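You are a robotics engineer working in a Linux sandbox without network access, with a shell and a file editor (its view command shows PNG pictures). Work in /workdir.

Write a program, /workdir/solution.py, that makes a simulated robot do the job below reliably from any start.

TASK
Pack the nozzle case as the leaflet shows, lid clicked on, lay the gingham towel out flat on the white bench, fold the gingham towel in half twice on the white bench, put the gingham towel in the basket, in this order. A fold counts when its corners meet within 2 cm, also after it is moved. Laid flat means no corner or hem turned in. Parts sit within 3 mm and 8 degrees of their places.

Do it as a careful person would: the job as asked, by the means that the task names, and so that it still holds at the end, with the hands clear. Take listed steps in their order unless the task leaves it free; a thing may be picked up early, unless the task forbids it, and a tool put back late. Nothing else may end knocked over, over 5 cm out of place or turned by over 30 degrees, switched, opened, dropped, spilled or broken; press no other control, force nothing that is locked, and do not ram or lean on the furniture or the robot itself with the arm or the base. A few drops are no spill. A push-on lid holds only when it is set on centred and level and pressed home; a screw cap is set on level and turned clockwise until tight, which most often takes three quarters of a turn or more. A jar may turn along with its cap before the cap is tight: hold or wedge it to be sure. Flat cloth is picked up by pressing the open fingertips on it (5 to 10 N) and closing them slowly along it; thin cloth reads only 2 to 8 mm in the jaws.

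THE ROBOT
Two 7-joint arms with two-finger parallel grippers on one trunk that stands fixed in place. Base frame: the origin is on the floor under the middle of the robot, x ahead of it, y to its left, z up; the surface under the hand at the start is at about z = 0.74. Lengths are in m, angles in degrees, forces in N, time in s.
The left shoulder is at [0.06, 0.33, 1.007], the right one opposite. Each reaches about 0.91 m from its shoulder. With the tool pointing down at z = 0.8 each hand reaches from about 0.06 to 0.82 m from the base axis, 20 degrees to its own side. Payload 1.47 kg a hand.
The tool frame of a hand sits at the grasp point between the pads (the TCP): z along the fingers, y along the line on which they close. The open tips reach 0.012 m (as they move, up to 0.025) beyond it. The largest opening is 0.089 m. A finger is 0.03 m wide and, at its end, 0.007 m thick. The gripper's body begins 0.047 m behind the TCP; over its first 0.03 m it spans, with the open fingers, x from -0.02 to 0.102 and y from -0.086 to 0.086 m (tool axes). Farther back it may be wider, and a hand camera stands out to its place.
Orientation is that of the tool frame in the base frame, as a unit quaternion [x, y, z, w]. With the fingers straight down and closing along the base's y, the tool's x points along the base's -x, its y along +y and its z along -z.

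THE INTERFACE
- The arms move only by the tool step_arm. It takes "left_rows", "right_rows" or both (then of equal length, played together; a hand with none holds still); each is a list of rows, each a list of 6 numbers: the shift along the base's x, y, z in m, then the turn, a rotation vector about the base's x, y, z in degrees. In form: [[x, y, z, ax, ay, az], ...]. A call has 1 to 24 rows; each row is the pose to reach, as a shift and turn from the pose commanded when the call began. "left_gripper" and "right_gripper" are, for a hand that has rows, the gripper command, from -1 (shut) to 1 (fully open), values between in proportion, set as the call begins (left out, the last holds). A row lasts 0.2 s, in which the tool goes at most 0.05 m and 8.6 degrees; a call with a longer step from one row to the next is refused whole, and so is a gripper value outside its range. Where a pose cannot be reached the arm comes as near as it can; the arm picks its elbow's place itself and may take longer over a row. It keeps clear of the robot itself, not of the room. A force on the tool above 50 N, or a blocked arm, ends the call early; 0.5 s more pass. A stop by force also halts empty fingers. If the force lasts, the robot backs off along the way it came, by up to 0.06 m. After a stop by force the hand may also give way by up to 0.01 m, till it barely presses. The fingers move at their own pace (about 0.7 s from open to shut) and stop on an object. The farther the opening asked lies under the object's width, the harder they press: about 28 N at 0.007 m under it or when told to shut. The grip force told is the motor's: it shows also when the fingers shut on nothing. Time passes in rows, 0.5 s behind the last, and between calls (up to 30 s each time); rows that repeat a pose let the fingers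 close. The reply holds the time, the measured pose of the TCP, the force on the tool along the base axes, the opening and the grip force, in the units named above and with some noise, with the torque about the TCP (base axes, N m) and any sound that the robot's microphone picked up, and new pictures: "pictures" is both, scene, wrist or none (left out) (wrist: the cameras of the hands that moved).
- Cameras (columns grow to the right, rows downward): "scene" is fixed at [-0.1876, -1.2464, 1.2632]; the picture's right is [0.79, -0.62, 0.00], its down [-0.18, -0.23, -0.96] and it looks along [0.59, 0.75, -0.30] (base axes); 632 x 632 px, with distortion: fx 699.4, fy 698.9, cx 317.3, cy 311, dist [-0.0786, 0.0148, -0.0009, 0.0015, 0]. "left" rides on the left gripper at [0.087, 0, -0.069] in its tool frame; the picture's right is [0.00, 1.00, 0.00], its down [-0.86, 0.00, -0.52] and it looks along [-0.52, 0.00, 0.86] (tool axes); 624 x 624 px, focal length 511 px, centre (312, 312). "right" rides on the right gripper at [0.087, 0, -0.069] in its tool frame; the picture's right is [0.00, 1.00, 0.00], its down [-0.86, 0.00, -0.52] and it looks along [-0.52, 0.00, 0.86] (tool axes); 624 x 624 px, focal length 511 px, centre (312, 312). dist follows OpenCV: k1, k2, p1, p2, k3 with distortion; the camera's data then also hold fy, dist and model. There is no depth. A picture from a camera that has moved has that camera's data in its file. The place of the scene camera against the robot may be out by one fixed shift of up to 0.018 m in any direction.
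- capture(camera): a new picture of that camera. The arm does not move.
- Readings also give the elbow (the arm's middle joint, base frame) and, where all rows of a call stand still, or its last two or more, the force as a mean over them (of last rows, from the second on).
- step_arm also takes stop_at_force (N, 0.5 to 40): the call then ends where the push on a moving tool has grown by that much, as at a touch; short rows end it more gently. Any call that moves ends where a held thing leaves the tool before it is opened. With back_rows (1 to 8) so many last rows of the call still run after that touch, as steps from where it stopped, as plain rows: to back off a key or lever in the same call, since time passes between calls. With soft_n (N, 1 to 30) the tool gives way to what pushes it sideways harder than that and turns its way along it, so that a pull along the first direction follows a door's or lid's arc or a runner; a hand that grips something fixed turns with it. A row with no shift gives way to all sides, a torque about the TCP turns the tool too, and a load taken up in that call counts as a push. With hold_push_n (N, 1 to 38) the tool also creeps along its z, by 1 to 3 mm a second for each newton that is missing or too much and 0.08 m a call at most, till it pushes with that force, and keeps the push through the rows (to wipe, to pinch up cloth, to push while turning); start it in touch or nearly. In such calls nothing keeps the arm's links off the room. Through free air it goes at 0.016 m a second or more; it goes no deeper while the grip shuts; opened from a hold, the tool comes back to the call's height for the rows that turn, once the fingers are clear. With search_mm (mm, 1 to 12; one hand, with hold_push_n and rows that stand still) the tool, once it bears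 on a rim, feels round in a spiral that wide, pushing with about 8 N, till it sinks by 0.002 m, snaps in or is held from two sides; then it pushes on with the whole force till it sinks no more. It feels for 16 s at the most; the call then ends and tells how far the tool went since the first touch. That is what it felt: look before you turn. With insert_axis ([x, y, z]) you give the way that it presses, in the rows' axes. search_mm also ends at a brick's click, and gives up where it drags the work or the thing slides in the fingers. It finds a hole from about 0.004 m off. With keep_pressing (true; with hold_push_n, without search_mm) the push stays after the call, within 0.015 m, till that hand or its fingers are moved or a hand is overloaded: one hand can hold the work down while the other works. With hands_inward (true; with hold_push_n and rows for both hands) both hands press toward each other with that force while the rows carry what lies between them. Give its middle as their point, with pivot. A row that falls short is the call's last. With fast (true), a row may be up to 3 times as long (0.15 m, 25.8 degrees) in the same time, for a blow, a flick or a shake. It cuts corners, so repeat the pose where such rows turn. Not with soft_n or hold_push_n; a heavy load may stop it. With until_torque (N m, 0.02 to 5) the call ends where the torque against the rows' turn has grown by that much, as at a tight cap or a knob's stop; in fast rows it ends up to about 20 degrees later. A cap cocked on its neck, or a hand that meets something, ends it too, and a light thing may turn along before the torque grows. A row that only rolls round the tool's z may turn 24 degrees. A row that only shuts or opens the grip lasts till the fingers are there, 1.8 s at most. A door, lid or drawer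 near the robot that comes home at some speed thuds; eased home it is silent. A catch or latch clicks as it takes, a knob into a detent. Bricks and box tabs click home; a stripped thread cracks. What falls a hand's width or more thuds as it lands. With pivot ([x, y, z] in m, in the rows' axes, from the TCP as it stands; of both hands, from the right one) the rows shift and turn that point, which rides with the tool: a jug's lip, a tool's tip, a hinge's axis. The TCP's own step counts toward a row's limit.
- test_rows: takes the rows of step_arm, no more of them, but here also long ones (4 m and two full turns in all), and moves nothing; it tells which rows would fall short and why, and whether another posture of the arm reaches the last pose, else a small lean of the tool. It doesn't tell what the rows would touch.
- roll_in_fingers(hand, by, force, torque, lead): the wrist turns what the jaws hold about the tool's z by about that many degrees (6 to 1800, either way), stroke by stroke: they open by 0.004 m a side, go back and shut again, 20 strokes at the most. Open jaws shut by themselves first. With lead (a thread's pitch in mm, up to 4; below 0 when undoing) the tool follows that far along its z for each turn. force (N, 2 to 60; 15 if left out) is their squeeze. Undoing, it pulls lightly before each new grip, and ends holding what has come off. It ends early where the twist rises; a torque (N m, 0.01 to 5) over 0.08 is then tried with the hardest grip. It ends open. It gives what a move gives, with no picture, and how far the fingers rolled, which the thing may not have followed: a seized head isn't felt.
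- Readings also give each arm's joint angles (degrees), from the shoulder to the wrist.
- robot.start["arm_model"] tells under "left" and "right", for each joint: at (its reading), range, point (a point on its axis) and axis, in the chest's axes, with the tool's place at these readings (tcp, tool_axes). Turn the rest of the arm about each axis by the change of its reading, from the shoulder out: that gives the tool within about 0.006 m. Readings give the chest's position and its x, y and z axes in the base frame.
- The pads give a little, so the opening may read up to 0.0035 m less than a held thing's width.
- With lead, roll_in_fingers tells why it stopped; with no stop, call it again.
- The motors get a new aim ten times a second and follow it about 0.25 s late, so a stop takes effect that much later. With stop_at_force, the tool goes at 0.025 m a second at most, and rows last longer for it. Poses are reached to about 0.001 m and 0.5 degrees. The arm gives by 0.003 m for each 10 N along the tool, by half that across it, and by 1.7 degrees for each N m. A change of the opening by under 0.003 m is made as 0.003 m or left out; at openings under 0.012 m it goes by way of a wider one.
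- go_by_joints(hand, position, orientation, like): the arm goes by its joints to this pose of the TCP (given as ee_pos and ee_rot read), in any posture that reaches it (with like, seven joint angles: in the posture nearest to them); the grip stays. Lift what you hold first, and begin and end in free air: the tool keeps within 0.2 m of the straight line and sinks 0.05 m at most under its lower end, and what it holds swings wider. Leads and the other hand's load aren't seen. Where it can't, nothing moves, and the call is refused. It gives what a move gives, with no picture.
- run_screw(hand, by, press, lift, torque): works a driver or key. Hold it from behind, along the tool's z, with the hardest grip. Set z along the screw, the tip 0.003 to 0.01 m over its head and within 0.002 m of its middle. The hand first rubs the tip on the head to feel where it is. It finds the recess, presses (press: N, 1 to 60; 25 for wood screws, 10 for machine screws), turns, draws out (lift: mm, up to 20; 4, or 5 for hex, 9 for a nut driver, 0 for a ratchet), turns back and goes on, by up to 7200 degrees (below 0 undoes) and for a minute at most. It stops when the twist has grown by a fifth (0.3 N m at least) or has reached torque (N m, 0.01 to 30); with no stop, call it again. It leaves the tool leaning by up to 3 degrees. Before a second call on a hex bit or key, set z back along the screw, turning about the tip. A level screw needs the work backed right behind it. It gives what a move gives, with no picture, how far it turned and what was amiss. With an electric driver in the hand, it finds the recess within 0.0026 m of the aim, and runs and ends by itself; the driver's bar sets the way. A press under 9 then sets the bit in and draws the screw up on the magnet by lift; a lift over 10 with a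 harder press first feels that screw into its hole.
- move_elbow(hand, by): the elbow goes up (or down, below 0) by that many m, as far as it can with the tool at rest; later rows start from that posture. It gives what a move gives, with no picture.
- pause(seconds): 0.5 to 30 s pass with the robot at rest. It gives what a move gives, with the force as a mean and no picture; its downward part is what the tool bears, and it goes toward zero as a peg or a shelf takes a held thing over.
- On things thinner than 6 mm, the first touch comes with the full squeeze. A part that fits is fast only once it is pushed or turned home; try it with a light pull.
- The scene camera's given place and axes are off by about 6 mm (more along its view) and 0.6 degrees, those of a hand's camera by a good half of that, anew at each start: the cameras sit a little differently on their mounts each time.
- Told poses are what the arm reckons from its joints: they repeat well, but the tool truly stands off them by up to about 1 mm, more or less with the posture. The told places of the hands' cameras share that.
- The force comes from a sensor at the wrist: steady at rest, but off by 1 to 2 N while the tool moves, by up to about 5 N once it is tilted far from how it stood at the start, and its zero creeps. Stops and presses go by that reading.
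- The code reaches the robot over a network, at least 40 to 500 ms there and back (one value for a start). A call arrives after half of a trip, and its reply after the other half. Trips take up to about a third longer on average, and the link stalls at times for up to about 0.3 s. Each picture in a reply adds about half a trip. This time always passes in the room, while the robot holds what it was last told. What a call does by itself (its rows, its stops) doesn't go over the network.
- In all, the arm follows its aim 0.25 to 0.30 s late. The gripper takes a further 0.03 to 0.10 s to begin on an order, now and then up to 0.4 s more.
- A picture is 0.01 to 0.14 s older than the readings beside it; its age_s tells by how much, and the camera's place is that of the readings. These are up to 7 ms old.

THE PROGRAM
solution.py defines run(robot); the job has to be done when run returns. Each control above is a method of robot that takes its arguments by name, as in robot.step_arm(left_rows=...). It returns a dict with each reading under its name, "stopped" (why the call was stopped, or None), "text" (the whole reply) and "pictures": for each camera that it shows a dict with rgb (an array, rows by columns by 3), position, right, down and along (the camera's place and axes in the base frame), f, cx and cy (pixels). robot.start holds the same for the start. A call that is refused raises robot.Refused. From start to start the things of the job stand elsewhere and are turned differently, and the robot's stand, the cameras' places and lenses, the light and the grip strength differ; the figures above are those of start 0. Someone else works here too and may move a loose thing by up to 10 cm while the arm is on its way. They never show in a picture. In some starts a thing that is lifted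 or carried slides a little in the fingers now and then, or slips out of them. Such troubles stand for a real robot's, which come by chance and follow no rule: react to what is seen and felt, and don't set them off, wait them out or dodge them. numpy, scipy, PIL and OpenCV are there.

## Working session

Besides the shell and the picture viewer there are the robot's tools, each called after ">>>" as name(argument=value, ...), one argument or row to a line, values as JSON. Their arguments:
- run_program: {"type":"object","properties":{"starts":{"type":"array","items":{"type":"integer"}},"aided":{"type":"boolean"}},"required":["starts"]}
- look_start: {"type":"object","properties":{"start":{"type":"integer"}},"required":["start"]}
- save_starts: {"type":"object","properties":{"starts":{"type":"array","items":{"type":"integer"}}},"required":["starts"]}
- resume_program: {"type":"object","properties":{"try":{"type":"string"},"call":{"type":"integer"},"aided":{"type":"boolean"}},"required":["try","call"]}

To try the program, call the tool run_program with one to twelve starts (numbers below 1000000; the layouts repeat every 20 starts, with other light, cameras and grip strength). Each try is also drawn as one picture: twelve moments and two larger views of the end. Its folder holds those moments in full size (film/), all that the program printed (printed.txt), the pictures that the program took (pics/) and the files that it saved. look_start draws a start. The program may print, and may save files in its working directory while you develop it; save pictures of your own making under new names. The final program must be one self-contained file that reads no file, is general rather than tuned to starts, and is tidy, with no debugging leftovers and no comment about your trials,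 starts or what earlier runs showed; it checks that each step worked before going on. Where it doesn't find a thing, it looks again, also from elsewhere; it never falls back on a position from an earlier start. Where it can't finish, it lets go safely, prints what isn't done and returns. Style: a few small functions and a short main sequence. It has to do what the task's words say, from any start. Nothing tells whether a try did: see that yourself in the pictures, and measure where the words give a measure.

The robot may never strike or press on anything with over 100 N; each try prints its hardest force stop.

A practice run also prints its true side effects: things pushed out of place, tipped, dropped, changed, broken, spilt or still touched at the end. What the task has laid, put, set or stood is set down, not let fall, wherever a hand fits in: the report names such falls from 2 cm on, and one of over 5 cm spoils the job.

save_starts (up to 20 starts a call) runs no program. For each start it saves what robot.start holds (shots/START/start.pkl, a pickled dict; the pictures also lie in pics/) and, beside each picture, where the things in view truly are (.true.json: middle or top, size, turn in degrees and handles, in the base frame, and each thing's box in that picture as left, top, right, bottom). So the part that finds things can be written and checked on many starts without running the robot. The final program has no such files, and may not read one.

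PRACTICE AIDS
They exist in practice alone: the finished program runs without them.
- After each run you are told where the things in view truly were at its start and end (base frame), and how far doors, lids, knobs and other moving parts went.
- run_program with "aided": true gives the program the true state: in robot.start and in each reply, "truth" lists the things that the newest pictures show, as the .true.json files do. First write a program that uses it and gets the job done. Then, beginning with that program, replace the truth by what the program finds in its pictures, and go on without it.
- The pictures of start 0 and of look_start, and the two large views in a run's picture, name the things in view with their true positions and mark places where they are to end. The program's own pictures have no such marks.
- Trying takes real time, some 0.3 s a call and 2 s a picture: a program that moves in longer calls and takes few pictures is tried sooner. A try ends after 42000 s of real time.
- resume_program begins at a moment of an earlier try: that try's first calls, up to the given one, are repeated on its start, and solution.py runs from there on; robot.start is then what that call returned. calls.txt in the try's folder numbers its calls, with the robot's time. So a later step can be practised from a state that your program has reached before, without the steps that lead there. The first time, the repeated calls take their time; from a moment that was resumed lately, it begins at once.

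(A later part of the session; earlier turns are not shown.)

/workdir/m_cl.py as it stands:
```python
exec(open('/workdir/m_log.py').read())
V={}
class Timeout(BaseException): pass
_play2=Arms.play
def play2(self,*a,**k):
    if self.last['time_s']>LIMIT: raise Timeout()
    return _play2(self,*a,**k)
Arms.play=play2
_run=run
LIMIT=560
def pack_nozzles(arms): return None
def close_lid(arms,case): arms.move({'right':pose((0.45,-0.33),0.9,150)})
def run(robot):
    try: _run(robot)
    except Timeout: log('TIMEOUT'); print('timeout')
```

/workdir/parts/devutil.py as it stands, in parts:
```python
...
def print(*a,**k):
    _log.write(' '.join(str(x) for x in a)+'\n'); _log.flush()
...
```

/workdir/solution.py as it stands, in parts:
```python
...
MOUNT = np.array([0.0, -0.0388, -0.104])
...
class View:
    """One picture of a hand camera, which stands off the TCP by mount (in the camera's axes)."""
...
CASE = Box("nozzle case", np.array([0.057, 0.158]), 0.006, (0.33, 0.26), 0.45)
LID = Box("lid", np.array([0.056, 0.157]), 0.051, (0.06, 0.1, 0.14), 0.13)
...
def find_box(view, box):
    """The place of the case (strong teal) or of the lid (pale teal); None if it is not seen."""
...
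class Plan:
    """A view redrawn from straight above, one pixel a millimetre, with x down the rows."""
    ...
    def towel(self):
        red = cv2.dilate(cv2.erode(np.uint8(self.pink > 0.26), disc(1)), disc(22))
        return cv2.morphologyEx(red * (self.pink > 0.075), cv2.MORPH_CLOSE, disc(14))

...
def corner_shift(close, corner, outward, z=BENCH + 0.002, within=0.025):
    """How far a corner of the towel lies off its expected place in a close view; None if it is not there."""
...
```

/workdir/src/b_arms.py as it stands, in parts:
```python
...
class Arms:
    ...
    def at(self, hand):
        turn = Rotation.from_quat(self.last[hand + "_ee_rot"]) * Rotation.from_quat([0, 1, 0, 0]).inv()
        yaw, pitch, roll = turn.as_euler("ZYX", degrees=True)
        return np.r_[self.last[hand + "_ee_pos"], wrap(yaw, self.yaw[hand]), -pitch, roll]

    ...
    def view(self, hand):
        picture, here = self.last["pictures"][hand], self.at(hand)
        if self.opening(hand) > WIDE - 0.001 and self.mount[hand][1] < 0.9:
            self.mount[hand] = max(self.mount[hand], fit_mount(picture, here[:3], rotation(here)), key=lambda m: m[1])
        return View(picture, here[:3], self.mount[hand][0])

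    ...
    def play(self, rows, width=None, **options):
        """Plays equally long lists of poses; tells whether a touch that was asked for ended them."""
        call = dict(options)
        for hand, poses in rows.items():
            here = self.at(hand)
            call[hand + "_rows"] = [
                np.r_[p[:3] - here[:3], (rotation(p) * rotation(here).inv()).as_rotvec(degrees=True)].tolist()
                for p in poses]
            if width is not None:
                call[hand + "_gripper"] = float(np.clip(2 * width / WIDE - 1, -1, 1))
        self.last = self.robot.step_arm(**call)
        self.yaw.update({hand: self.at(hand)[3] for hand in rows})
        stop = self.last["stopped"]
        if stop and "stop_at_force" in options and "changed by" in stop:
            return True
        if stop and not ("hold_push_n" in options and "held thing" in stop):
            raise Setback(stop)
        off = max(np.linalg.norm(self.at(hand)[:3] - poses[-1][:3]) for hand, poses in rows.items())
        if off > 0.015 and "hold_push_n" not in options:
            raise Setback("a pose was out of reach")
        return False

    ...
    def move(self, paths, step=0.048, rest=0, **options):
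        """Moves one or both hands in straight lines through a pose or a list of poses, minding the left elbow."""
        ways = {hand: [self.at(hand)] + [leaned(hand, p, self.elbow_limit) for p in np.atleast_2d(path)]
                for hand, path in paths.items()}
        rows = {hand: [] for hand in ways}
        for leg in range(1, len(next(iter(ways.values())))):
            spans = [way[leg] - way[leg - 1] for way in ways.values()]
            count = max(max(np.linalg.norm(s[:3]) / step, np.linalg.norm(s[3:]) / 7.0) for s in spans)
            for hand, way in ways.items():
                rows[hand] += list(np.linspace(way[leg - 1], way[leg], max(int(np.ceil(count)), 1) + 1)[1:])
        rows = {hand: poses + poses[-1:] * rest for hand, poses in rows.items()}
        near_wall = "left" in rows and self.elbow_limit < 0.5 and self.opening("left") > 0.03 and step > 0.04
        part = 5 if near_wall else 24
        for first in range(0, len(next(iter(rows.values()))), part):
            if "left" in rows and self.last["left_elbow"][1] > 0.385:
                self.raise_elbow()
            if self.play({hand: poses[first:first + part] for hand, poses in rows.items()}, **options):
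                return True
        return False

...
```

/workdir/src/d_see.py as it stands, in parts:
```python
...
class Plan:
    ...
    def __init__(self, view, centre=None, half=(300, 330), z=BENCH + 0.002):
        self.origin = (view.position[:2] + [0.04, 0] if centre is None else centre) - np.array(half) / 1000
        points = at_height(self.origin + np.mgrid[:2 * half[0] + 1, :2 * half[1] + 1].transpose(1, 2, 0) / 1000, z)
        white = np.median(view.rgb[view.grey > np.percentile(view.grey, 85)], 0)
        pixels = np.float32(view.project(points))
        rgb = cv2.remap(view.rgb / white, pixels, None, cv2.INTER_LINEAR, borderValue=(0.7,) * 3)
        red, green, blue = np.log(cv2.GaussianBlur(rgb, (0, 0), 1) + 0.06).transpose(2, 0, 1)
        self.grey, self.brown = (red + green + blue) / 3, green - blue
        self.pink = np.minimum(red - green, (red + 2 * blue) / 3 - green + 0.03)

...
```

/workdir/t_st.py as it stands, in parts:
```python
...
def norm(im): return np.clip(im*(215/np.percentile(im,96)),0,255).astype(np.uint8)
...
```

```bash
cd /workdir && cat m_p4.py; ls runs/136_start1932 runs/136_start1932/pics | head -60; cat t_last.py t_w.py
```

```text
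exec(open('/workdir/m_cl.py').read())
exec(open('/workdir/flipdev.py').read())
OUT[0]=lambda *a: log('TELL',*a)
_stow=stow
def stow(arms,bench):
    _stow(arms,bench); tell(arms,'basket')
LIMIT=680
runs/136_start1932:
001_left_overview.pkl
001_left_overview.png
002_left_overview.pkl
002_left_overview.png
003_left_overview.pkl
003_left_overview.png
004_left_overview.pkl
004_left_overview.png
005_left_overview.pkl
005_left_overview.png
006_left_overview.pkl
006_left_overview.png
calls.txt
film
film.png
log.txt
pics
printed.txt
solution.py

runs/136_start1932/pics:
000_left.json
000_left.png
000_right.json
000_right.png
000_scene.json
000_scene.png
011_left.json
011_left.png
014_left.json
014_left.png
016_left.json
016_left.png
023_left.json
023_left.png
023_right.json
023_right.png
029_left.json
029_left.png
035_left.json
035_left.png
035_right.json
035_right.png
042_left.json
042_left.png
053_left.json
053_left.png
import sys,glob,cv2,numpy as np
# t_last.py size cols RUN_start:n[:skip] ... last n pictures of a plain run
size,c=map(int,sys.argv[1:3]); ims=[]
for a in sys.argv[3:]:
    w=a.split(':'); F=sorted(glob.glob(f'runs/{w[0]}*/pics/*.png')); k=int(w[2]) if len(w)>2 else 0
    for f in F[len(F)-int(w[1])-k:len(F)-k]:
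        im=cv2.resize(cv2.imread(f),(size,size),interpolation=cv2.INTER_AREA); cv2.putText(im,f.split('/')[-1][:-4],(3,14),0,.5,(255,0,0),1); ims.append(im)
ims+=[ims[0]*0]*(-len(ims)%c)
cv2.imwrite('v/a.png',np.vstack([np.hstack(ims[i:i+c]) for i in range(0,len(ims),c)]))
import sys,glob,cv2,numpy as np
# t_w.py size cols RUN[:filter] ... wrist snaps
size,c=map(int,sys.argv[1:3]); ims=[]
for a in sys.argv[3:]:
    w=a.split(':')
    for f in sorted(glob.glob(f'runs/{w[0]}*/w*.png')):
        if len(w)>1 and not any(k in f.split('/')[-1] for k in w[1].split(',')): continue
        im=cv2.resize(cv2.imread(f),(size,size),interpolation=cv2.INTER_AREA); cv2.putText(im,f.split('/')[-1][:-4],(3,14),0,.5,(255,0,0),1); ims.append(im)
ims+=[ims[0]*0]*(-len(ims)%c)
cv2.imwrite('v/a.png',np.vstack([np.hstack(ims[i:i+c]) for i in range(0,len(ims),c)]))
```

```bash
cd /workdir && python3 -c "
import cv2,numpy as np
r='runs/136_start1932/'
ims=[cv2.resize(cv2.imread(r+f),(420,420),interpolation=cv2.INTER_AREA) for f in ['003_left_overview.png','pics/023_left.png','pics/023_right.png']]
cv2.imwrite('v/a.png',np.hstack(ims))"; sed -n 40,60p runs/136_start1932/log.txt | cut -c1-220; grep -n "" runs/136_start1932/calls.txt | sed -n 18,60p | cut -c1-200
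```

```text
LOOK 004_left_overview t= 36.5 real=32 mountq 0.90
    38.3 l[0.5117, 0.1184, 1.0201]y180 F[0.2, 0.0, 0.0] o88.9 e[0.1, 0.31, 1.3]   
    39.5 l[0.5484, 0.1608, 0.9498]y180 F[-0.2, -0.1, 0.1] o88.9 e[0.15, 0.28, 1.29]   
STATE spreadf1miss [280, 159, 316, 30] [12, 11, 7, 16] 0.212
    42.0 l[0.5281, 0.1419, 0.8785]y180 F[-0.1, -0.2, -0.1] o40.0 e[0.16, 0.27, 1.28] r[0.478, -0.2161, 0.8698]y180 F[-0.3, -0.2, 0.2] o39.6 e[0.12, -0.32, 1.3] w0.040  
    43.8 l[0.5209, 0.1353, 0.8493]y180 F[-0.1, 0.1, -0.1] o40.0 e[0.17, 0.26, 1.28] r[0.4795, -0.1201, 0.8493]y180 F[0.0, -0.2, 0.3] o39.6 e[0.16, -0.32, 1.28] w0.040  
  > corner_shift ( [0.5217 0.148 ] 135) = [-0.0092  0.    ]
  > corner_shift ( [ 0.4777 -0.129 ] -135) = None
MISS spread the towel is not where it was seen
STEP put_down 45.5
    46.5 l[0.5209, 0.1353, 0.8494]y180 F[-0.1, -0.1, -0.2] o40.0 e[0.17, 0.26, 1.28] r[0.48, -0.1194, 0.8494]y180 F[0.0, -0.1, 0.3] o39.6 e[0.17, -0.32, 1.28] w0.040  
    47.4 l[0.5202, 0.1357, 0.8692]y180 F[-0.2, -0.3, -0.1] o40.0 e[0.16, 0.27, 1.28] r[0.4795, -0.1194, 0.8695]y180 F[-0.1, -0.4, 0.0] o39.6 e[0.15, -0.31, 1.29]   
    49.0 l[0.4575, 0.0577, 1.0745]y180 F[0.2, 0.0, -1.3] o88.9 e[0.06, 0.34, 1.3] r[0.4724, -0.3257, 0.9018]y180 F[-0.2, 0.1, 0.7] o88.9 e[0.08, -0.31, 1.3] w0.089  
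    51.1 l[0.4197, 0.0114, 1.1951]y180 F[0.2, -0.2, -1.7] o88.9 e[0.05, 0.35, 1.3] r[0.4687, -0.4475, 0.9199]y180 F[-0.1, 0.1, 0.3] o88.9 e[0.09, -0.33, 1.3] w0.089  
LOOK 005_left_overview t= 52.7 real=46 mountq 0.90
    54.5 l[0.5118, 0.1175, 1.0202]y180 F[0.0, -0.1, -0.1] o88.9 e[0.1, 0.31, 1.3]   
    55.6 l[0.5487, 0.1605, 0.9515]y180 F[0.0, -0.2, 0.5] o88.9 e[0.15, 0.28, 1.29]   
STATE spreadf1miss [279, 159, 316, 31] [13, 12, 7, 16] 0.212
    58.1 l[0.5277, 0.1424, 0.8775]y180 F[0.1, -0.2, -0.1] o40.0 e[0.16, 0.27, 1.28] r[0.4777, -0.2174, 0.8697]y180 F[-0.1, 0.0, 0.0] o40.5 e[0.12, -0.32, 1.3] w0.040  
    58.1 l[0.5277, 0.1424, 0.8775]y180 F[0.1, -0.2, -0.1] o40.0 e[0.16, 0.27, 1.28] r[0.4777, -0.2174, 0.8697]y180 F[-0.1, 0.0, 0.0] o40.5 e[0.12, -0.32, 1.3] w0.040  
SETBACK flatten Refused('row 1 steps farther than a row can; nothing moved')
18:18 30.7 s step_arm
19:19 31.7 s step_arm
20:20 32.7 s step_arm
21:21 34.4 s step_arm
22:22 35.6 s step_arm
23:23 36.5 s step_arm
24:24 38.3 s step_arm
25:25 39.5 s step_arm
26:26 42.0 s step_arm
27:27 43.8 s step_arm
28:28 45.5 s step_arm
29:29 46.5 s step_arm
30:30 47.4 s step_arm
31:31 49.0 s step_arm
32:32 51.1 s step_arm
33:33 52.7 s step_arm
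34:34 54.5 s step_arm
35:35 55.6 s step_arm
36:36 58.1 s step_arm
37:37 59.8 s step_arm
38:38 60.7 s step_arm
39:39 62.4 s step_arm
40:40 64.4 s step_arm
41:41 66.1 s step_arm
42:42 67.9 s step_arm
43:43 69.0 s step_arm
44:44 71.4 s step_arm
45:45 73.2 s step_arm
46:46 74.0 s step_arm
```

View /workdir/v/a.png

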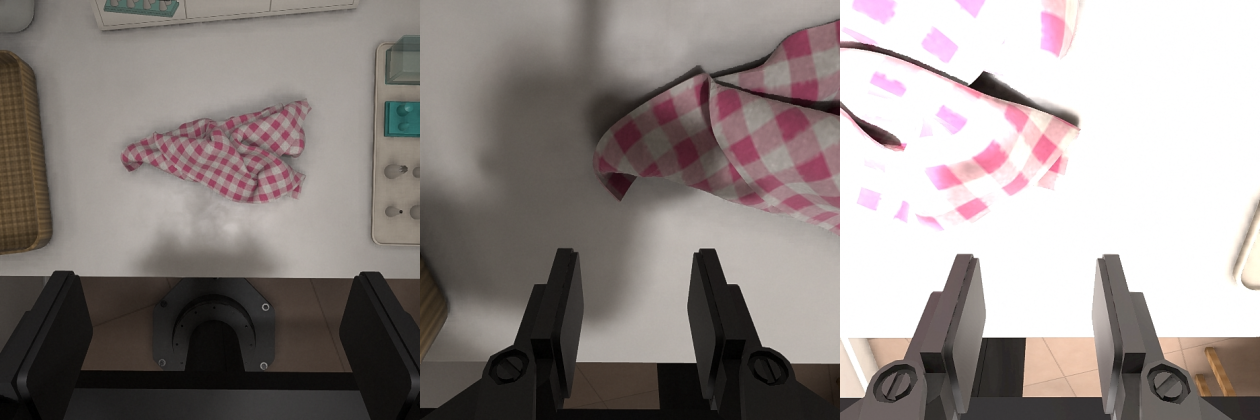

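```bash
cd /workdir && cat > t_sat.py <<'E'
import glob,cv2,numpy as np,re
seen={}
for d in sorted(glob.glob('runs/*_start*')):
    s=int(d.split('start')[1])
    if s in seen: continue
    o=[]
    for h in ('left','right'):
        F=sorted(glob.glob(f'{d}/pics/*_{h}.png'))[:6]
        if len(F)<2: o.append(None); continue
        o.append(max((cv2.imread(f,cv2.IMREAD_REDUCED_COLOR_4).min(2)>=253).mean() for f in F))
    if None not in o: seen[s]=(o,d)
A=np.array([v[0] for v in seen.values()])
print(len(A),[(t,(A>t).sum(0)) for t in (.01,.05,.15,.3,.5)])
for s,(o,d) in seen.items():
    if max(o)>.05: print(d,np.round(o,2))
E
python3 t_sat.py; cat src/c_case.py
```

```text
143 [(0.01, array([0, 4])), (0.05, array([0, 3])), (0.15, array([0, 1])), (0.3, array([0, 1])), (0.5, array([0, 1]))]
runs/090_start1610 [0.   0.06]
runs/112_start1808 [0.   0.08]
runs/136_start1932 [0.  0.7]
# ---------------------------------------------------------------- seeing the case, its lid and the nozzles

TRAY, PLATE, CARRY = 0.744, 0.756, 0.85
Box = namedtuple("Box", "name size height tints contrast")
CASE = Box("nozzle case", np.array([0.057, 0.158]), 0.006, (0.33, 0.26), 0.45)
LID = Box("lid", np.array([0.056, 0.157]), 0.051, (0.06, 0.1, 0.14), 0.13)
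Nozzle = namedtuple("Nozzle", "name height tip grip width row")
LARGE = Nozzle("large nozzle", 0.0325, 0.0063, 0.034, 0.0212, 0.0115)
SMALL = Nozzle("small nozzle", 0.0302, 0.0026, 0.032, 0.015, -0.014)
PEGS = [(kind, along) for kind in (LARGE, SMALL) for along in np.arange(1.5, -2, -1) * 0.0372]


def tealness(view):
    red, green, blue = cv2.GaussianBlur(view.rgb, (0, 0), 0.8).transpose(2, 0, 1) + 12
    teal = np.log((green + blue) / (2 * red))
    return teal - np.percentile(teal[view.grey > np.median(view.grey)], 30)


def box_sides(view, teal, box, places, full, foot=TRAY):
    """How clearly each side of a box shows (0 to 1), for each of its places (x, y, heading)."""
    normal = np.array([[1, 0], [-1, 0], [0, 1], [0, -1]])[:, None]
    rim = (normal + np.abs(normal[..., ::-1]) * np.linspace(-0.85, 0.85, 10)[:, None]) * box.size / 2
    axes = np.stack([unit(places[:, 2]), unit(places[:, 2] + 90)], 1)[:, None]
    rim, normal = places[:, None, None, :2] + rim @ axes, normal @ axes
    z = foot + box.height * (((view.position[:2] - rim) * normal).sum(-1) < 0)
    seen, drop = view.sees(at_height(rim, z), 4), 0
    for d in (0.0005, 0.0015, 0.004):
        inner, outer = (view.sample(teal, at_height(rim + s * d * normal, z)) for s in (-1, 1))
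        drop += np.clip((inner - outer) / full, -1, 1) / 3
    return (drop * seen).sum(-1) / np.maximum(seen.sum(-1), 5)


def fit_box(view, box, guess, span=0.012, full=None):
    """The place of a box near a guess, or None unless a long side and an end show clearly."""
    teal, full = tealness(view), full or box.contrast
    place, _ = search(lambda p: box_sides(view, teal, box, p, full).sum(1), guess, np.array([span, span, 6]), steps=9)
    sides = box_sides(view, teal, box, place[None], full)[0]
    return place if min(sides[:2].max(), sides[2:].max()) > 0.45 else None


def find_box(view, box):
    """The place of the case (strong teal) or of the lid (pale teal); None if it is not seen."""
    teal = cv2.GaussianBlur(tealness(view), (0, 0), 1.5)
    if box is LID:
        teal *= 1 - cv2.dilate(cv2.erode(np.uint8(teal > 0.33), np.ones((7, 7))), np.ones((15, 15)))
    for tint in box.tints:
        _, blobs, stats, _ = cv2.connectedComponentsWithStats(np.uint8(teal > tint))
        for blob in np.flatnonzero(stats[1:, cv2.CC_STAT_AREA] > 600) + 1:
            spots = view.on_plane(np.argwhere(blobs == blob)[:, ::-1], TRAY + box.height / 2)
            centre, size, angle = cv2.minAreaRect(np.float32(spots))
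            if np.all(np.abs(np.log(np.sort(size) / box.size)) < 0.35 + 5 * box.height):
                place = fit_box(view, box, np.r_[centre, wrap(angle + 90 * (size[0] > size[1]), period=180)])
                if place is not None:
                    return place


def tip_score(view, kind, feet):
    """How much the picture looks like an upright nozzle on each foot: a dark hole in a crisp, lone ring."""
    light = np.log(view.grey + 10)
    detail = np.minimum(np.abs(light - cv2.GaussianBlur(light, (0, 0), 2)) / 0.12, 1)
    around = at_height(unit(np.arange(0, 360, 22.5)), 0.0)

    def ring(image, radius):
        return view.sample(image, feet[:, None] + around * radius + [0, 0, kind.height])
    wall = np.maximum(ring(light, kind.tip), ring(light, kind.tip + 0.002))
    dark = np.sort(np.clip((wall - ring(light, 0.4 * kind.tip).mean(1, keepdims=True)) / 0.35, -1, 1))[:, :6]
    crisp = ring(detail, kind.tip) + 0.5 * ring(detail, 0.7 * kind.tip) - ring(detail, kind.tip + 0.003)
    return dark.mean(1) + crisp.mean(1) - 0.3 * ring(light, kind.tip + 0.003).std(1)


def fit_nozzle(view, kind, guess, span, foot=TRAY):
    return search(lambda xy: tip_score(view, kind, at_height(xy, foot)), guess, span, int(span / 0.0005) | 5, 2)


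def loose_nozzle(view, kind, case, not_at):
    """The clearest nozzle of a kind that stands beside the case, or None."""
    spots = view.on_plane(np.mgrid[24:600:2, 24:600:2].reshape(2, -1).T, TRAY + kind.height)
    local = (spots - case[:2]) @ unit(case[2] + np.array([0, 90])).T
    free = np.any(np.abs(local) > CASE.size / 2 + 0.01, 1)
    for spot in not_at:
        free &= np.linalg.norm(spots - spot, axis=1) > 0.008
    scores = tip_score(view, kind, at_height(spots[free], TRAY))
    return spots[free][np.argmax(scores)] if scores.max() > 1.3 else None


def peg_at(case, kind, along):
    return case[:2] + kind.row * unit(case[2]) + along * unit(case[2] + 90)


def empty_pegs(view, case):
    return [(kind, along) for kind, along in PEGS
            if fit_nozzle(view, kind, peg_at(case, kind, along), 0.002, PLATE)[1] < 1.55]


# ---------------------------------------------------------------- packing the case

def look_around(arms, near, height, finder, what, hand="right"):
    """Looks down at a point, then from around it, till the finder sees what it is after."""
    for shift in [(0, 0), (-0.08, 0.1), (-0.08, -0.1), (0.08, -0.1), (0.08, 0.1)]:
        try:
            arms.move({hand: overhead(hand, np.add(near[:2], shift), BENCH + height)})
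        except Setback:
            continue
        view = arms.look(hand)
        found = finder(view)
        if found is not None:
            return found, view
    raise Setback(f"cannot see the {what}")


def survey_case(arms, near):
    """Finds the case again and looks at it from straight above."""
    for _ in range(3):
        aim = near[:2] - [0.06, 0]
        near, view = look_around(arms, aim, 0.33, lambda v: find_box(v, CASE), CASE.name)
        if np.linalg.norm(view.position[:2] - near[:2]) < 0.09:
            break
    return near, view


def pick_nozzle(arms, kind, spot, yaw):
    """Takes the nozzle seen at a spot; returns where it stood, or None if it is not there."""
    for _ in range(3):
        arms.move({"right": pose(spot, 0.835, yaw)}, width=kind.width + 0.013)
        spot, score = fit_nozzle(arms.look("right"), kind, spot, 0.012)
        if score < 1.5:
            return None
        if np.linalg.norm(spot - arms.at("right")[:2]) < 0.004:
            break
    arms.move({"right": pose(spot, 0.808, yaw)})
    if not arms.move({"right": pose(spot, TRAY + kind.grip, yaw)}, step=0.005, stop_at_force=5):
        arms.hold(RIGHT, width=0)
    taken = abs(arms.opening("right") - kind.width) < 0.003
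    if not taken:
        arms.hold(RIGHT, width=kind.width + 0.013)
    arms.move({"right": pose(spot, CARRY, yaw)})
    return spot if taken else None


def held_foot(arms, view, kind):
    """Where the held nozzle's foot is, from the TCP; the cone reads thinner as it slides down."""
    if arms.opening("right") < kind.width - 0.008:
        raise Setback(f"the {kind.name} slipped out")
    here, slides = arms.at("right"), np.linspace(-0.014, 0.014, 57)
    feet = at_height(slides[:, None] * unit(here[3]), 2.4 * (arms.opening("right") - kind.width) - kind.grip)
    tips, around = here[:3] + feet[:, None] + [0, 0, kind.height], at_height(unit(np.arange(0, 360, 11.25)), 0.0)
    inner, ring, outer = (view.sample(np.log(view.grey + 10), tips + around * (kind.tip + r)) for r in (-6e-4, 0, 6e-4))
    best = np.argmax(np.minimum(np.abs(inner - ring) + np.abs(outer - ring), 0.5).mean(1))
    return feet[best] * ([1, 1, 1] if abs(slides[best]) > 0.0035 else [0, 0, 1])


def set_nozzle(arms, xy, z, foot):
    """Lowers the held nozzle till it touches; tells how far above z its foot stopped."""
    yaw = arms.at("right")[3]
    arms.move({"right": pose(xy - foot[:2], z + 0.025 - foot[2], yaw)})
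    arms.move({"right": pose(xy - foot[:2], z - 0.007 - foot[2], yaw)}, step=0.005, stop_at_force=3)
    return arms.at("right")[2] + foot[2] - z


def let_go(arms, hands, by=0.008, height=0.06):
    arms.hold(hands, width=max(arms.opening(hand) for hand in hands) + by)
    arms.rise(hands, height)


def stand_down(arms):
    """Stands whatever the right hand holds down where it is and lifts the hand clear."""
    here = arms.at("right")
    if arms.last["right_gripper_force"] > 5 and arms.opening("right") > 0.005:
        arms.move({"right": pose(here[:2], TRAY + 0.02, here[3])}, step=0.005, stop_at_force=4)
    let_go(arms, RIGHT)


def seat_nozzle(arms, kind, along, case, origin):
    """Carries the held nozzle to its peg; one that does not go on is put back where it stood."""
    for _ in range(4):
        arms.move({"right": pose(peg_at(case, kind, along), CARRY, case[2] + 180)})
        view = arms.look("right")
        foot, seen = held_foot(arms, view, kind), fit_box(view, CASE, case)
        case = survey_case(arms, case)[0] if seen is None else seen
        if seen is not None and np.linalg.norm(peg_at(case, kind, along) - arms.at("right")[:2]) < 0.005:
            if set_nozzle(arms, peg_at(case, kind, along), PLATE, foot) < 0.011:
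                return let_go(arms, RIGHT)
            arms.rise(RIGHT, 0.03)
    arms.move({"right": pose(origin, CARRY, case[2] + 180)})
    set_nozzle(arms, origin, TRAY, held_foot(arms, arms.look("right"), kind))
    let_go(arms, RIGHT)


def pack_nozzles(arms):
    """Fills the pegs in the leaflet's order, large nozzles first; returns the place of the case."""
    case, _ = look_around(arms, (0.5, -0.33), 0.5, lambda v: find_box(v, CASE), CASE.name)
    not_at = []
    for _ in range(16):
        arms.move({"right": overhead("right", case[:2] - [0.06, 0], BENCH + 0.33)}, width=WIDE)
        case, view = survey_case(arms, case)
        empty = empty_pegs(view, case)
        if not empty:
            return case
        kind, along = empty[0]
        spot = loose_nozzle(view, kind, case, not_at)
        if spot is None:
            spot, _ = look_around(arms, case[:2] - 0.12 * unit(case[2]), 0.28,
                                  lambda v: loose_nozzle(v, kind, case, not_at), kind.name)
        origin = pick_nozzle(arms, kind, spot, case[2] + 180)
        if origin is None:
            not_at = not_at[-3:] + [spot]
        else:
            not_at = []
            seat_nozzle(arms, kind, along, case, origin)
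    raise Setback("the nozzles do not all sit on their pegs")


def pick_lid(arms, lid, foot):
    """Takes the lid across its width, a little off its middle so that the camera sees its end."""
    yaw = wrap(lid[2] + 90, 150, 180)
    grip = lid[:2] - 0.005 * unit(yaw)
    arms.move({"right": [pose(grip, 0.85, yaw), pose(grip, foot + 0.08, yaw)]}, width=0.076)
    if not arms.move({"right": pose(grip, foot + 0.046, yaw)}, step=0.005, stop_at_force=5):
        arms.hold(RIGHT, width=0)
    taken = abs(arms.opening("right") - LID.size[0]) < 0.005
    if not taken:
        arms.hold(RIGHT, width=0.076)
    arms.move({"right": pose(grip, 0.86, yaw)})
    return taken


def align_lid(arms, case):
    """The pose that brings the held lid straight over the case."""
    for _ in range(3):
        yaw = wrap(case[2] + 90, 150, 180)
        arms.move({"right": pose(case[:2] - 0.035 * unit(yaw), 0.86, yaw)})
        view, here = arms.look("right"), arms.at("right")
        if arms.opening("right") < LID.size[0] - 0.01:
            raise Setback("the lid slipped out")
        seen = fit_box(view, CASE, case, full=0.12)
        if seen is not None:
            slides = np.linspace(-0.007, 0.025, 129)
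            places = at_height(here[:2] + slides[:, None] * unit(here[3]), here[3] - 90)
            end = box_sides(view, tealness(view), LID, places, 0.25, here[2] - 0.047)[:, 3]
            yaw = wrap(seen[2] + 90, yaw, 180)
            return pose(seen[:2] - (slides[np.argmax(end)] + 0.0015) * unit(yaw), 0.86, yaw), seen
        arms.move({"right": pose(here[:2], 0.95, yaw)})
        case = survey_case(arms, case)[0]
    raise Setback("lost sight of the case")


def press_lid(arms, case):
    """Presses the middle of the lid with shut fingertips, ever harder till it snaps; tells whether it is home."""
    yaw = arms.at("right")[3]
    arms.move({"right": pose(case[:2], 0.85, yaw)})
    arms.move({"right": pose(case[:2], 0.84, yaw)}, width=0, rest=3)
    arms.move({"right": pose(case[:2], 0.815, yaw)}, step=0.005, stop_at_force=4)
    for push in (8, 14, 20, 26, 32, 38):
        arms.hold(RIGHT, rows=4, hold_push_n=push)
        if "snap" in arms.last["text"]:
            break
    arms.hold(RIGHT, rows=5, hold_push_n=6)
    top = arms.at("right")[2] - 0.0245
    arms.move({"right": pose(case[:2], 0.87, yaw)})
    return top < TRAY + CASE.height + LID.height + 0.002


def close_lid(arms, case):
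    case = survey_case(arms, case)[0]
    lid, foot = look_around(arms, case[:2] + 0.04 * unit(case[2]), 0.33, lambda v: find_box(v, LID), LID.name)[0], TRAY
    for _ in range(5):
        arms.move({"right": pose(lid[:2], 0.88, wrap(lid[2] + 90, 150, 180))}, width=WIDE)
        seen = fit_box(arms.look("right"), LID, lid) if foot == TRAY else lid
        if seen is None or not pick_lid(arms, seen, foot):
            lid = look_around(arms, lid, 0.33, lambda v: find_box(v, LID), LID.name)[0]
            continue
        over, case = align_lid(arms, case)
        arms.move({"right": [over, over - [0, 0, 0.045, 0, 0, 0]]}, step=0.025)
        arms.move({"right": over - [0, 0, 0.075, 0, 0, 0]}, step=0.003, stop_at_force=4)
        arms.hold(RIGHT, rows=4, hold_push_n=12)
        arms.hold(RIGHT, rows=2, hold_push_n=3)
        let_go(arms, RIGHT, by=0.015)
        if press_lid(arms, case):
            return
        lid, foot = case, PLATE
    raise Setback("the lid does not click on")
```

```bash
cd /workdir && python3 - <<'E'
import re
s=open('src/d_see.py').read()
s=s.replace("view.rgb[view.grey > np.percentile(view.grey, 85)]","view.rgb[view.grey >= np.percentile(view.grey, 85)]")
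open('src/d_see.py','w').write(s)
s=open('src/c_case.py').read()
s=s.replace("teal[view.grey > np.median(view.grey)]","teal[view.grey >= np.median(view.grey)]")
open('src/c_case.py','w').write(s)
s=open('src/b_arms.py').read()
s=s.replace('''        call = dict(options)
        for hand, poses in rows.items():
''','''        call = dict(options)
        if max(np.linalg.norm(poses[0][:3] - self.at(hand)[:3]) for hand, poses in rows.items()) > 0.049:
            rows = {hand: [(self.at(hand) + poses[0]) / 2, *poses] for hand, poses in rows.items()}
        for hand, poses in rows.items():
''')
s=s.replace("part = 5 if near_wall else 24","part = 5 if near_wall else 23")
open('src/b_arms.py','w').write(s)
E
python3 build.py && cat > t_ov.py <<'E'
import json,cv2,numpy as np,sys
exec(open('solution.py').read())
def load(f):
    j=json.load(open(f+'.json')); j['rgb']=cv2.imread(f+'.png')[...,::-1]
    return j
j=load('runs/136_start1932/pics/023_right'); print({k:v for k,v in j.items() if k!='rgb'})
E
python3 t_ov.py; python3 -c "
import cv2,glob
for f in sorted(glob.glob('/workdir/runs/136_start1932/pics/*right.png')): print(f,(cv2.imread(f).min(2)>=253).mean())"
```

```text
1273 lines
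{'position': [0.569, -0.1184, 0.9185], 'right': [0.0052, -0.9999, 0.0076], 'down': [-0.8586, -0.0006, 0.5126], 'along': [-0.5126, -0.0092, -0.8586], 'f': 510.8, 'cx': 312.0, 'cy': 312.0, 'age_s': 0.042}
/workdir/runs/136_start1932/pics/000_right.png 0.7058447361932939
/workdir/runs/136_start1932/pics/023_right.png 0.6359123315253123
/workdir/runs/136_start1932/pics/035_right.png 0.6052864069690993
```

```bash
cd /workdir && cat > t_ov.py <<'E'
import json,cv2,numpy as np,sys
exec(open('solution.py').read())
def load(f):
    j=json.load(open(f+'.json')); j['rgb']=cv2.imread(f+'.png')[...,::-1].copy()
    v=View(j,np.zeros(3),MOUNT); v.position=np.array(j['position']); return v
v=load('runs/136_start1932/pics/023_right')
print(corner_shift(v,np.array([0.478,-0.1294]),-135))
p=Plan(v,np.array([0.478,-0.1294]),(60,60))
a=np.hstack([np.clip(p.pink*400,0,255),p.towel()*255]).astype(np.uint8)
a=cv2.resize(a,(840,420),interpolation=cv2.INTER_NEAREST)
b=cv2.resize(cv2.imread('runs/136_start1932/pics/000_right.png'),(420,420),interpolation=cv2.INTER_AREA)
cv2.imwrite('v/a.png',np.hstack([np.dstack([a]*3),b]))
v=load('runs/136_start1932/pics/000_right'); print(find_box(v,CASE),find_box(v,LID))
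E
python3 t_ov.py
```

```text
[0.00242857 0.009     ]
[ 0.60866543 -0.3506372  -1.29329322] None
```

View /workdir/v/a.png

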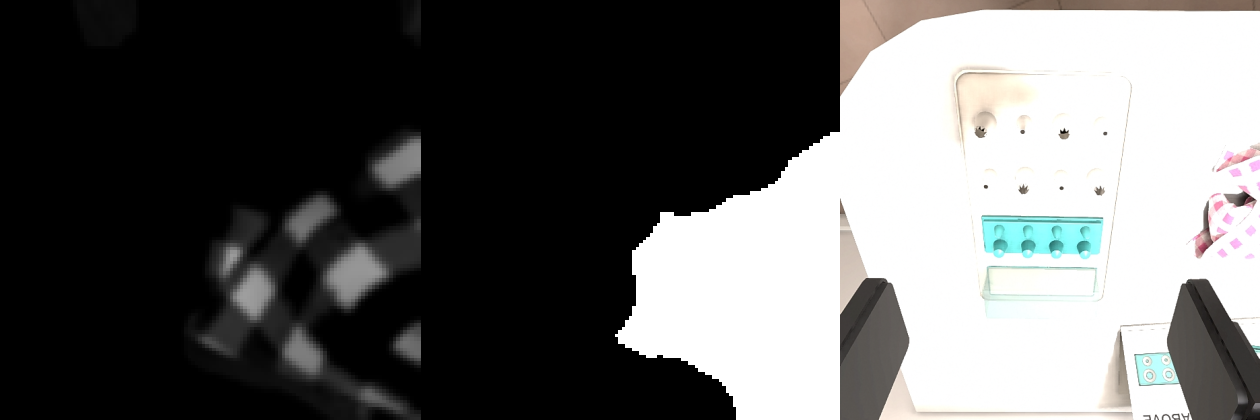

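```bash
cd /workdir && grep -n "STEP\|MISS\|SETBACK\|STOP\|free_bench" runs/136_start1933/log.txt | cut -c1-200 | head -60; awk '/STEP fold_again/{c++} c==1' runs/136_start1933/log.txt | cut -c1-210 | head -50
```

```text
20:  > free_bench () = (0.2130 0.0345 0.2095)
23:  > free_bench () = (0.2130 -0.0120 0.2615)
26:  > free_bench () = (0.2130 -0.0126 0.2610)
27:STEP flatten 20.6
46:    52.0 l[0.4262, 0.1767, 1.0981]y180 F[-0.2, -2.3, -0.4] o1.7 e[-0.01, 0.38, 1.29] r[0.4257, -0.2016, 1.0981]y180 F[-0.5, 2.3, -0.1] o2.9 e[0.08, -0.51, 1.25]  {'stop_at_force': 3} STOP stopped i
89:    116.3 l[0.4319, 0.2127, 1.0986]y90 F[-0.1, -3.1, -0.2] o2.4 e[0.04, 0.37, 1.3] r[0.432, -0.238, 1.0984]y270 F[-0.2, 2.2, -0.5] o2.4 e[0.02, -0.35, 1.3]  {'stop_at_force': 3} STOP stopped in row
131:    177.2 l[0.5292, 0.1558, 0.766]y87 F[-0.4, -0.5, 1.3] o0.0 e[0.21, 0.27, 1.25] r[0.2488, -0.2453, 0.7662]y268 F[0.4, 0.4, 1.3] o0.0 e[-0.02, -0.35, 1.29]   STOP stopped in row 1 (right hand): t
132:MISS square stopped in row 1 (right hand): the arm was blocked (arm near the robot's body); the commanded pose is now the measured one
133:STEP put_down 177.2
172:    235.5 l[0.4318, 0.2052, 1.0981]y90 F[-0.3, -2.9, 0.2] o1.7 e[0.04, 0.36, 1.3] r[0.4315, -0.229, 1.0986]y270 F[-0.2, 2.3, -0.2] o2.4 e[0.01, -0.3, 1.3]  {'stop_at_force': 3} STOP stopped in row
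255:STEP fold_once 349.4
291:STEP fold_again 399.4
317:MISS fold_again missed a layer of the towel
318:SETBACK fold_again Setback('missed a layer of the towel')
321:STEP put_down 427.7
336:STEP fold_again 447.0
382:MISS fold_again missed a layer of the towel
383:SETBACK fold_again Setback('missed a layer of the towel')
386:STEP put_down 505.9
401:STEP fold_again 521.4
424:    557.9 l[0.4356, 0.2129, 0.7855]y214 F[-0.3, -0.3, 0.8] o49.7 e[0.12, 0.3, 1.3]  {'stop_at_force': 4} STOP stopped in row 10 (left hand): the force on the tool passed its limit at 50 N (the rea
431:MISS fold_again missed a layer of the towel
432:SETBACK fold_again Setback('missed a layer of the towel')
435:STEP put_down 564.4
450:STEP fold_again 579.6
473:    612.6 l[0.4207, 0.2419, 0.82]y211 F[-0.8, -0.2, 1.6] o49.9 e[0.08, 0.35, 1.3]  {'stop_at_force': 4} STOP stopped in row 2 (left hand): the force on the tool changed by as much as was asked; th
479:    618.6 l[0.4473, 0.2186, 0.8183]y202 F[-0.5, 0.0, 0.1] o32.4 e[0.11, 0.32, 1.3] r[0.3094, 0.1417, 0.8837]y381 F[-0.2, -1.1, 0.4] o2.9 e[0.13, -0.26, 1.29]   STOP stopped in row 4 (left hand): t
480:MISS fold_again stopped in row 4 (left hand): the held thing left the tool; the commanded pose is now the measured one
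481:SETBACK fold_again Setback('stopped in row 4 (left hand): the held thing left the tool; the commanded pose is now the measured one')
484:STEP put_down 618.6
499:STEP flatten 646.6
509:MISS spread the towel is not where it was seen
510:STEP put_down 659.3
522:MISS spread the towel is not where it was seen
523:STEP put_down 674.5
STEP fold_again 399.4
    401.1 l[0.4598, 0.1497, 0.9507]y180 F[-0.1, -0.2, 0.5] o88.8 e[0.09, 0.32, 1.3] r[0.3815, -0.3803, 0.9198]y214 F[-0.1, 0.1, 0.6] o88.8 e[-0.03, -0.41, 1.28]   
    402.8 l[0.4794, 0.1638, 0.9497]y180 F[-0.2, -0.3, 0.2] o88.8 e[0.1, 0.32, 1.3] r[0.3635, -0.2879, 0.9207]y249 F[-0.3, 0.2, 0.6] o88.8 e[-0.02, -0.43, 1.28]   
    404.4 l[0.4989, 0.1758, 0.9504]y180 F[-0.2, -0.3, 0.1] o88.8 e[0.11, 0.31, 1.3] r[0.3443, -0.196, 0.9194]y283 F[0.0, -0.5, 0.6] o88.8 e[0.02, -0.44, 1.28]   
    406.0 l[0.5185, 0.1897, 0.9505]y180 F[-0.1, -0.3, 0.4] o88.8 e[0.12, 0.31, 1.3] r[0.3267, -0.1036, 0.9206]y318 F[0.0, 0.4, 0.4] o88.8 e[0.06, -0.4, 1.3]   
    407.6 l[0.5382, 0.2018, 0.9498]y180 F[-0.2, -0.5, 0.2] o88.8 e[0.14, 0.3, 1.29] r[0.3074, -0.0126, 0.9198]y353 F[-0.3, -0.2, 0.4] o88.8 e[0.08, -0.34, 1.3]   
    408.4 l[0.5419, 0.2045, 0.9501]y180 F[0.1, -0.4, 0.2] o88.8 e[0.14, 0.3, 1.29] r[0.3046, 0.0064, 0.9197]y360 F[-0.3, 0.1, 0.9] o88.8 e[0.08, -0.33, 1.3]   
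    409.6 r[0.3118, 0.1142, 0.8495]y359 F[0.1, 0.3, 0.6] o40.1 e[0.1, -0.2, 1.27] w0.040  
  > corner_shift ( [0.304  0.1266] 134.5185 0.7480) = [-0.0129  0.0013]
    411.5 r[0.2986, 0.1141, 0.8167]y359 F[-0.1, -0.2, 0.8] o40.1 e[0.09, -0.19, 1.26]   
    414.1 r[0.299, 0.1152, 0.7693]y359 F[-0.5, -0.2, 0.6] o40.1 e[0.1, -0.16, 1.25]  {'stop_at_force': 4} 
  > touch_down ( {r:[  0.2991   0.1148   0.745  359.5185   0.       0.    ]}) = True
    415.3 r[0.3006, 0.117, 0.7658]y359 F[-0.6, -1.8, 10.7] o40.8 e[0.1, -0.16, 1.24]  {'hold_push_n': 10} 
    416.4 r[0.3013, 0.1176, 0.7669]y360 F[0.4, -1.3, 9.9] o28.1 e[0.1, -0.16, 1.25] w0.028 {'hold_push_n': 10} 
    417.6 r[0.3015, 0.1166, 0.7671]y360 F[-0.1, -1.8, 9.3] o15.6 e[0.1, -0.16, 1.25] w0.016 {'hold_push_n': 10} 
    419.2 r[0.3015, 0.1168, 0.7666]y359 F[-0.2, -2.7, 11.1] o1.9 e[0.1, -0.16, 1.25] w0.000 {'hold_push_n': 10} 
SCENE 023_scene_pinched2
     TRUE towel [[0.517, 0.141, 0.747], [0.514, 0.145, 0.747], [0.522, -0.17, 0.745], [0.523, -0.177, 0.747]] top 0.757 open 0.48
    420.6 r[0.3014, 0.1168, 0.7667]y359 F[0.5, -1.5, 7.3] o1.9 e[0.1, -0.16, 1.25]  {'hold_push_n': 8} 
    421.6 r[0.3006, 0.1179, 0.7669]y360 F[-0.5, 0.2, 8.4] o16.1 e[0.1, -0.16, 1.25] w0.016 {'hold_push_n': 8} 
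    422.6 r[0.3007, 0.1175, 0.7665]y360 F[-0.5, -0.4, 7.3] o28.3 e[0.1, -0.16, 1.25] w0.028 {'hold_push_n': 8} 
    423.6 r[0.3004, 0.1167, 0.7654]y360 F[-0.6, -0.7, 6.9] o40.3 e[0.1, -0.16, 1.25] w0.040 {'hold_push_n': 8} 
    424.5 l[0.5418, 0.2456, 0.9498]y180 F[0.0, 0.0, 0.4] o49.9 e[0.13, 0.31, 1.3] w0.050  
    425.3 r[0.2971, 0.1133, 0.7757]y360 F[-0.3, -0.3, 0.6] o40.3 e[0.1, -0.16, 1.25]   
    426.4 r[0.2982, 0.1132, 0.7761]y360 F[-0.2, -0.2, 0.5] o28.3 e[0.1, -0.16, 1.25] w0.028  
    427.7 r[0.2986, 0.115, 0.8549]y360 F[0.1, -0.2, 0.8] o28.3 e[0.09, -0.21, 1.28]   
MISS fold_again missed a layer of the towel
SETBACK fold_again Setback('missed a layer of the towel')
TELL seen (-13,1|)
TELL pull 
STEP put_down 427.7
    428.7 l[0.5416, 0.2444, 0.9501]y180 F[0.1, -0.2, 0.2] o40.1 e[0.13, 0.31, 1.3] r[0.2988, 0.1148, 0.8544]y360 F[-0.4, -0.3, 0.5] o40.3 e[0.09, -0.21, 1.28] w0.040  
    429.5 l[0.5417, 0.2447, 0.9501]y180 F[-0.1, -0.1, 0.1] o40.1 e[0.13, 0.31, 1.3] r[0.2987, 0.1157, 0.8696]y360 F[-0.2, -0.5, 0.5] o40.3 e[0.09, -0.21, 1.28]   
    431.1 l[0.4916, 0.1949, 0.9967]y180 F[-0.2, -0.3, 0.0] o88.8 e[0.07, 0.33, 1.3] r[0.3185, 0.0017, 0.8794]y325 F[-0.2, -0.2, 0.7] o88.8 e[0.09, -0.3, 1.3] w0.089  
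    432.8 l[0.443, 0.1458, 1.0448]y180 F[-0.1, -0.5, 0.2] o88.8 e[0.03, 0.36, 1.3] r[0.3375, -0.1103, 0.8891]y291 F[-0.2, -0.2, 0.7] o88.8 e[0.07, -0.39, 1.3] w0.089  
    434.4 l[0.3933, 0.0962, 1.0926]y180 F[0.0, -0.2, 0.0] o88.8 e[-0.0, 0.38, 1.29] r[0.3568, -0.2238, 0.8987]y256 F[-0.2, -0.2, 0.8] o88.8 e[0.02, -0.44, 1.28] w0.089  
    436.0 l[0.3432, 0.0468, 1.1384]y180 F[0.0, -0.1, 0.3] o88.8 e[-0.02, 0.38, 1.29] r[0.3764, -0.3368, 0.9082]y222 F[0.0, -0.1, 0.4] o88.8 e[-0.02, -0.43, 1.28] w0.089  
    437.7 l[0.2943, -0.0025, 1.1871]y180 F[-0.2, -0.5, 0.3] o88.8 e[-0.02, 0.37, 1.29] r[0.396, -0.4501, 0.9182]y187 F[-0.3, -0.5, 0.5] o88.8 e[-0.0, -0.4, 1.29] w0.089  
    438.6 l[0.2839, -0.0122, 1.1963]y180 F[-0.4, -0.4, 0.3] o88.8 e[-0.01, 0.36, 1.29] r[0.401, -0.4726, 0.9195]y180 F[-0.3, -0.6, 0.4] o88.8 e[0.0, -0.4, 1.29] w0.089  
LOOK 024_left_overview t= 442.4 real=964 mountq 0.86
     TRUE towel [[0.52, 0.14, 0.747], [0.517, 0.144, 0.748], [0.522, -0.17, 0.745], [0.523, -0.177, 0.747]] top 0.751 open 0.5
    445.0 l[0.395, 0.094, 1.0214]y180 F[0.2, -0.4, 0.1] o88.8 e[0.05, 0.39, 1.3]   
    447.0 l[0.4403, 0.1379, 0.9493]y180 F[-0.1, 0.0, 0.3] o88.8 e[0.08, 0.34, 1.3]   
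STATE fold2miss [304, 235, 319, 230] [5, 6, 3, 6] 0.505
TELL once 321/321 y 156 160 -154 -161 x 0 -4 2 2 z 7 8 5 7 t11 o 88.8 88.8
```

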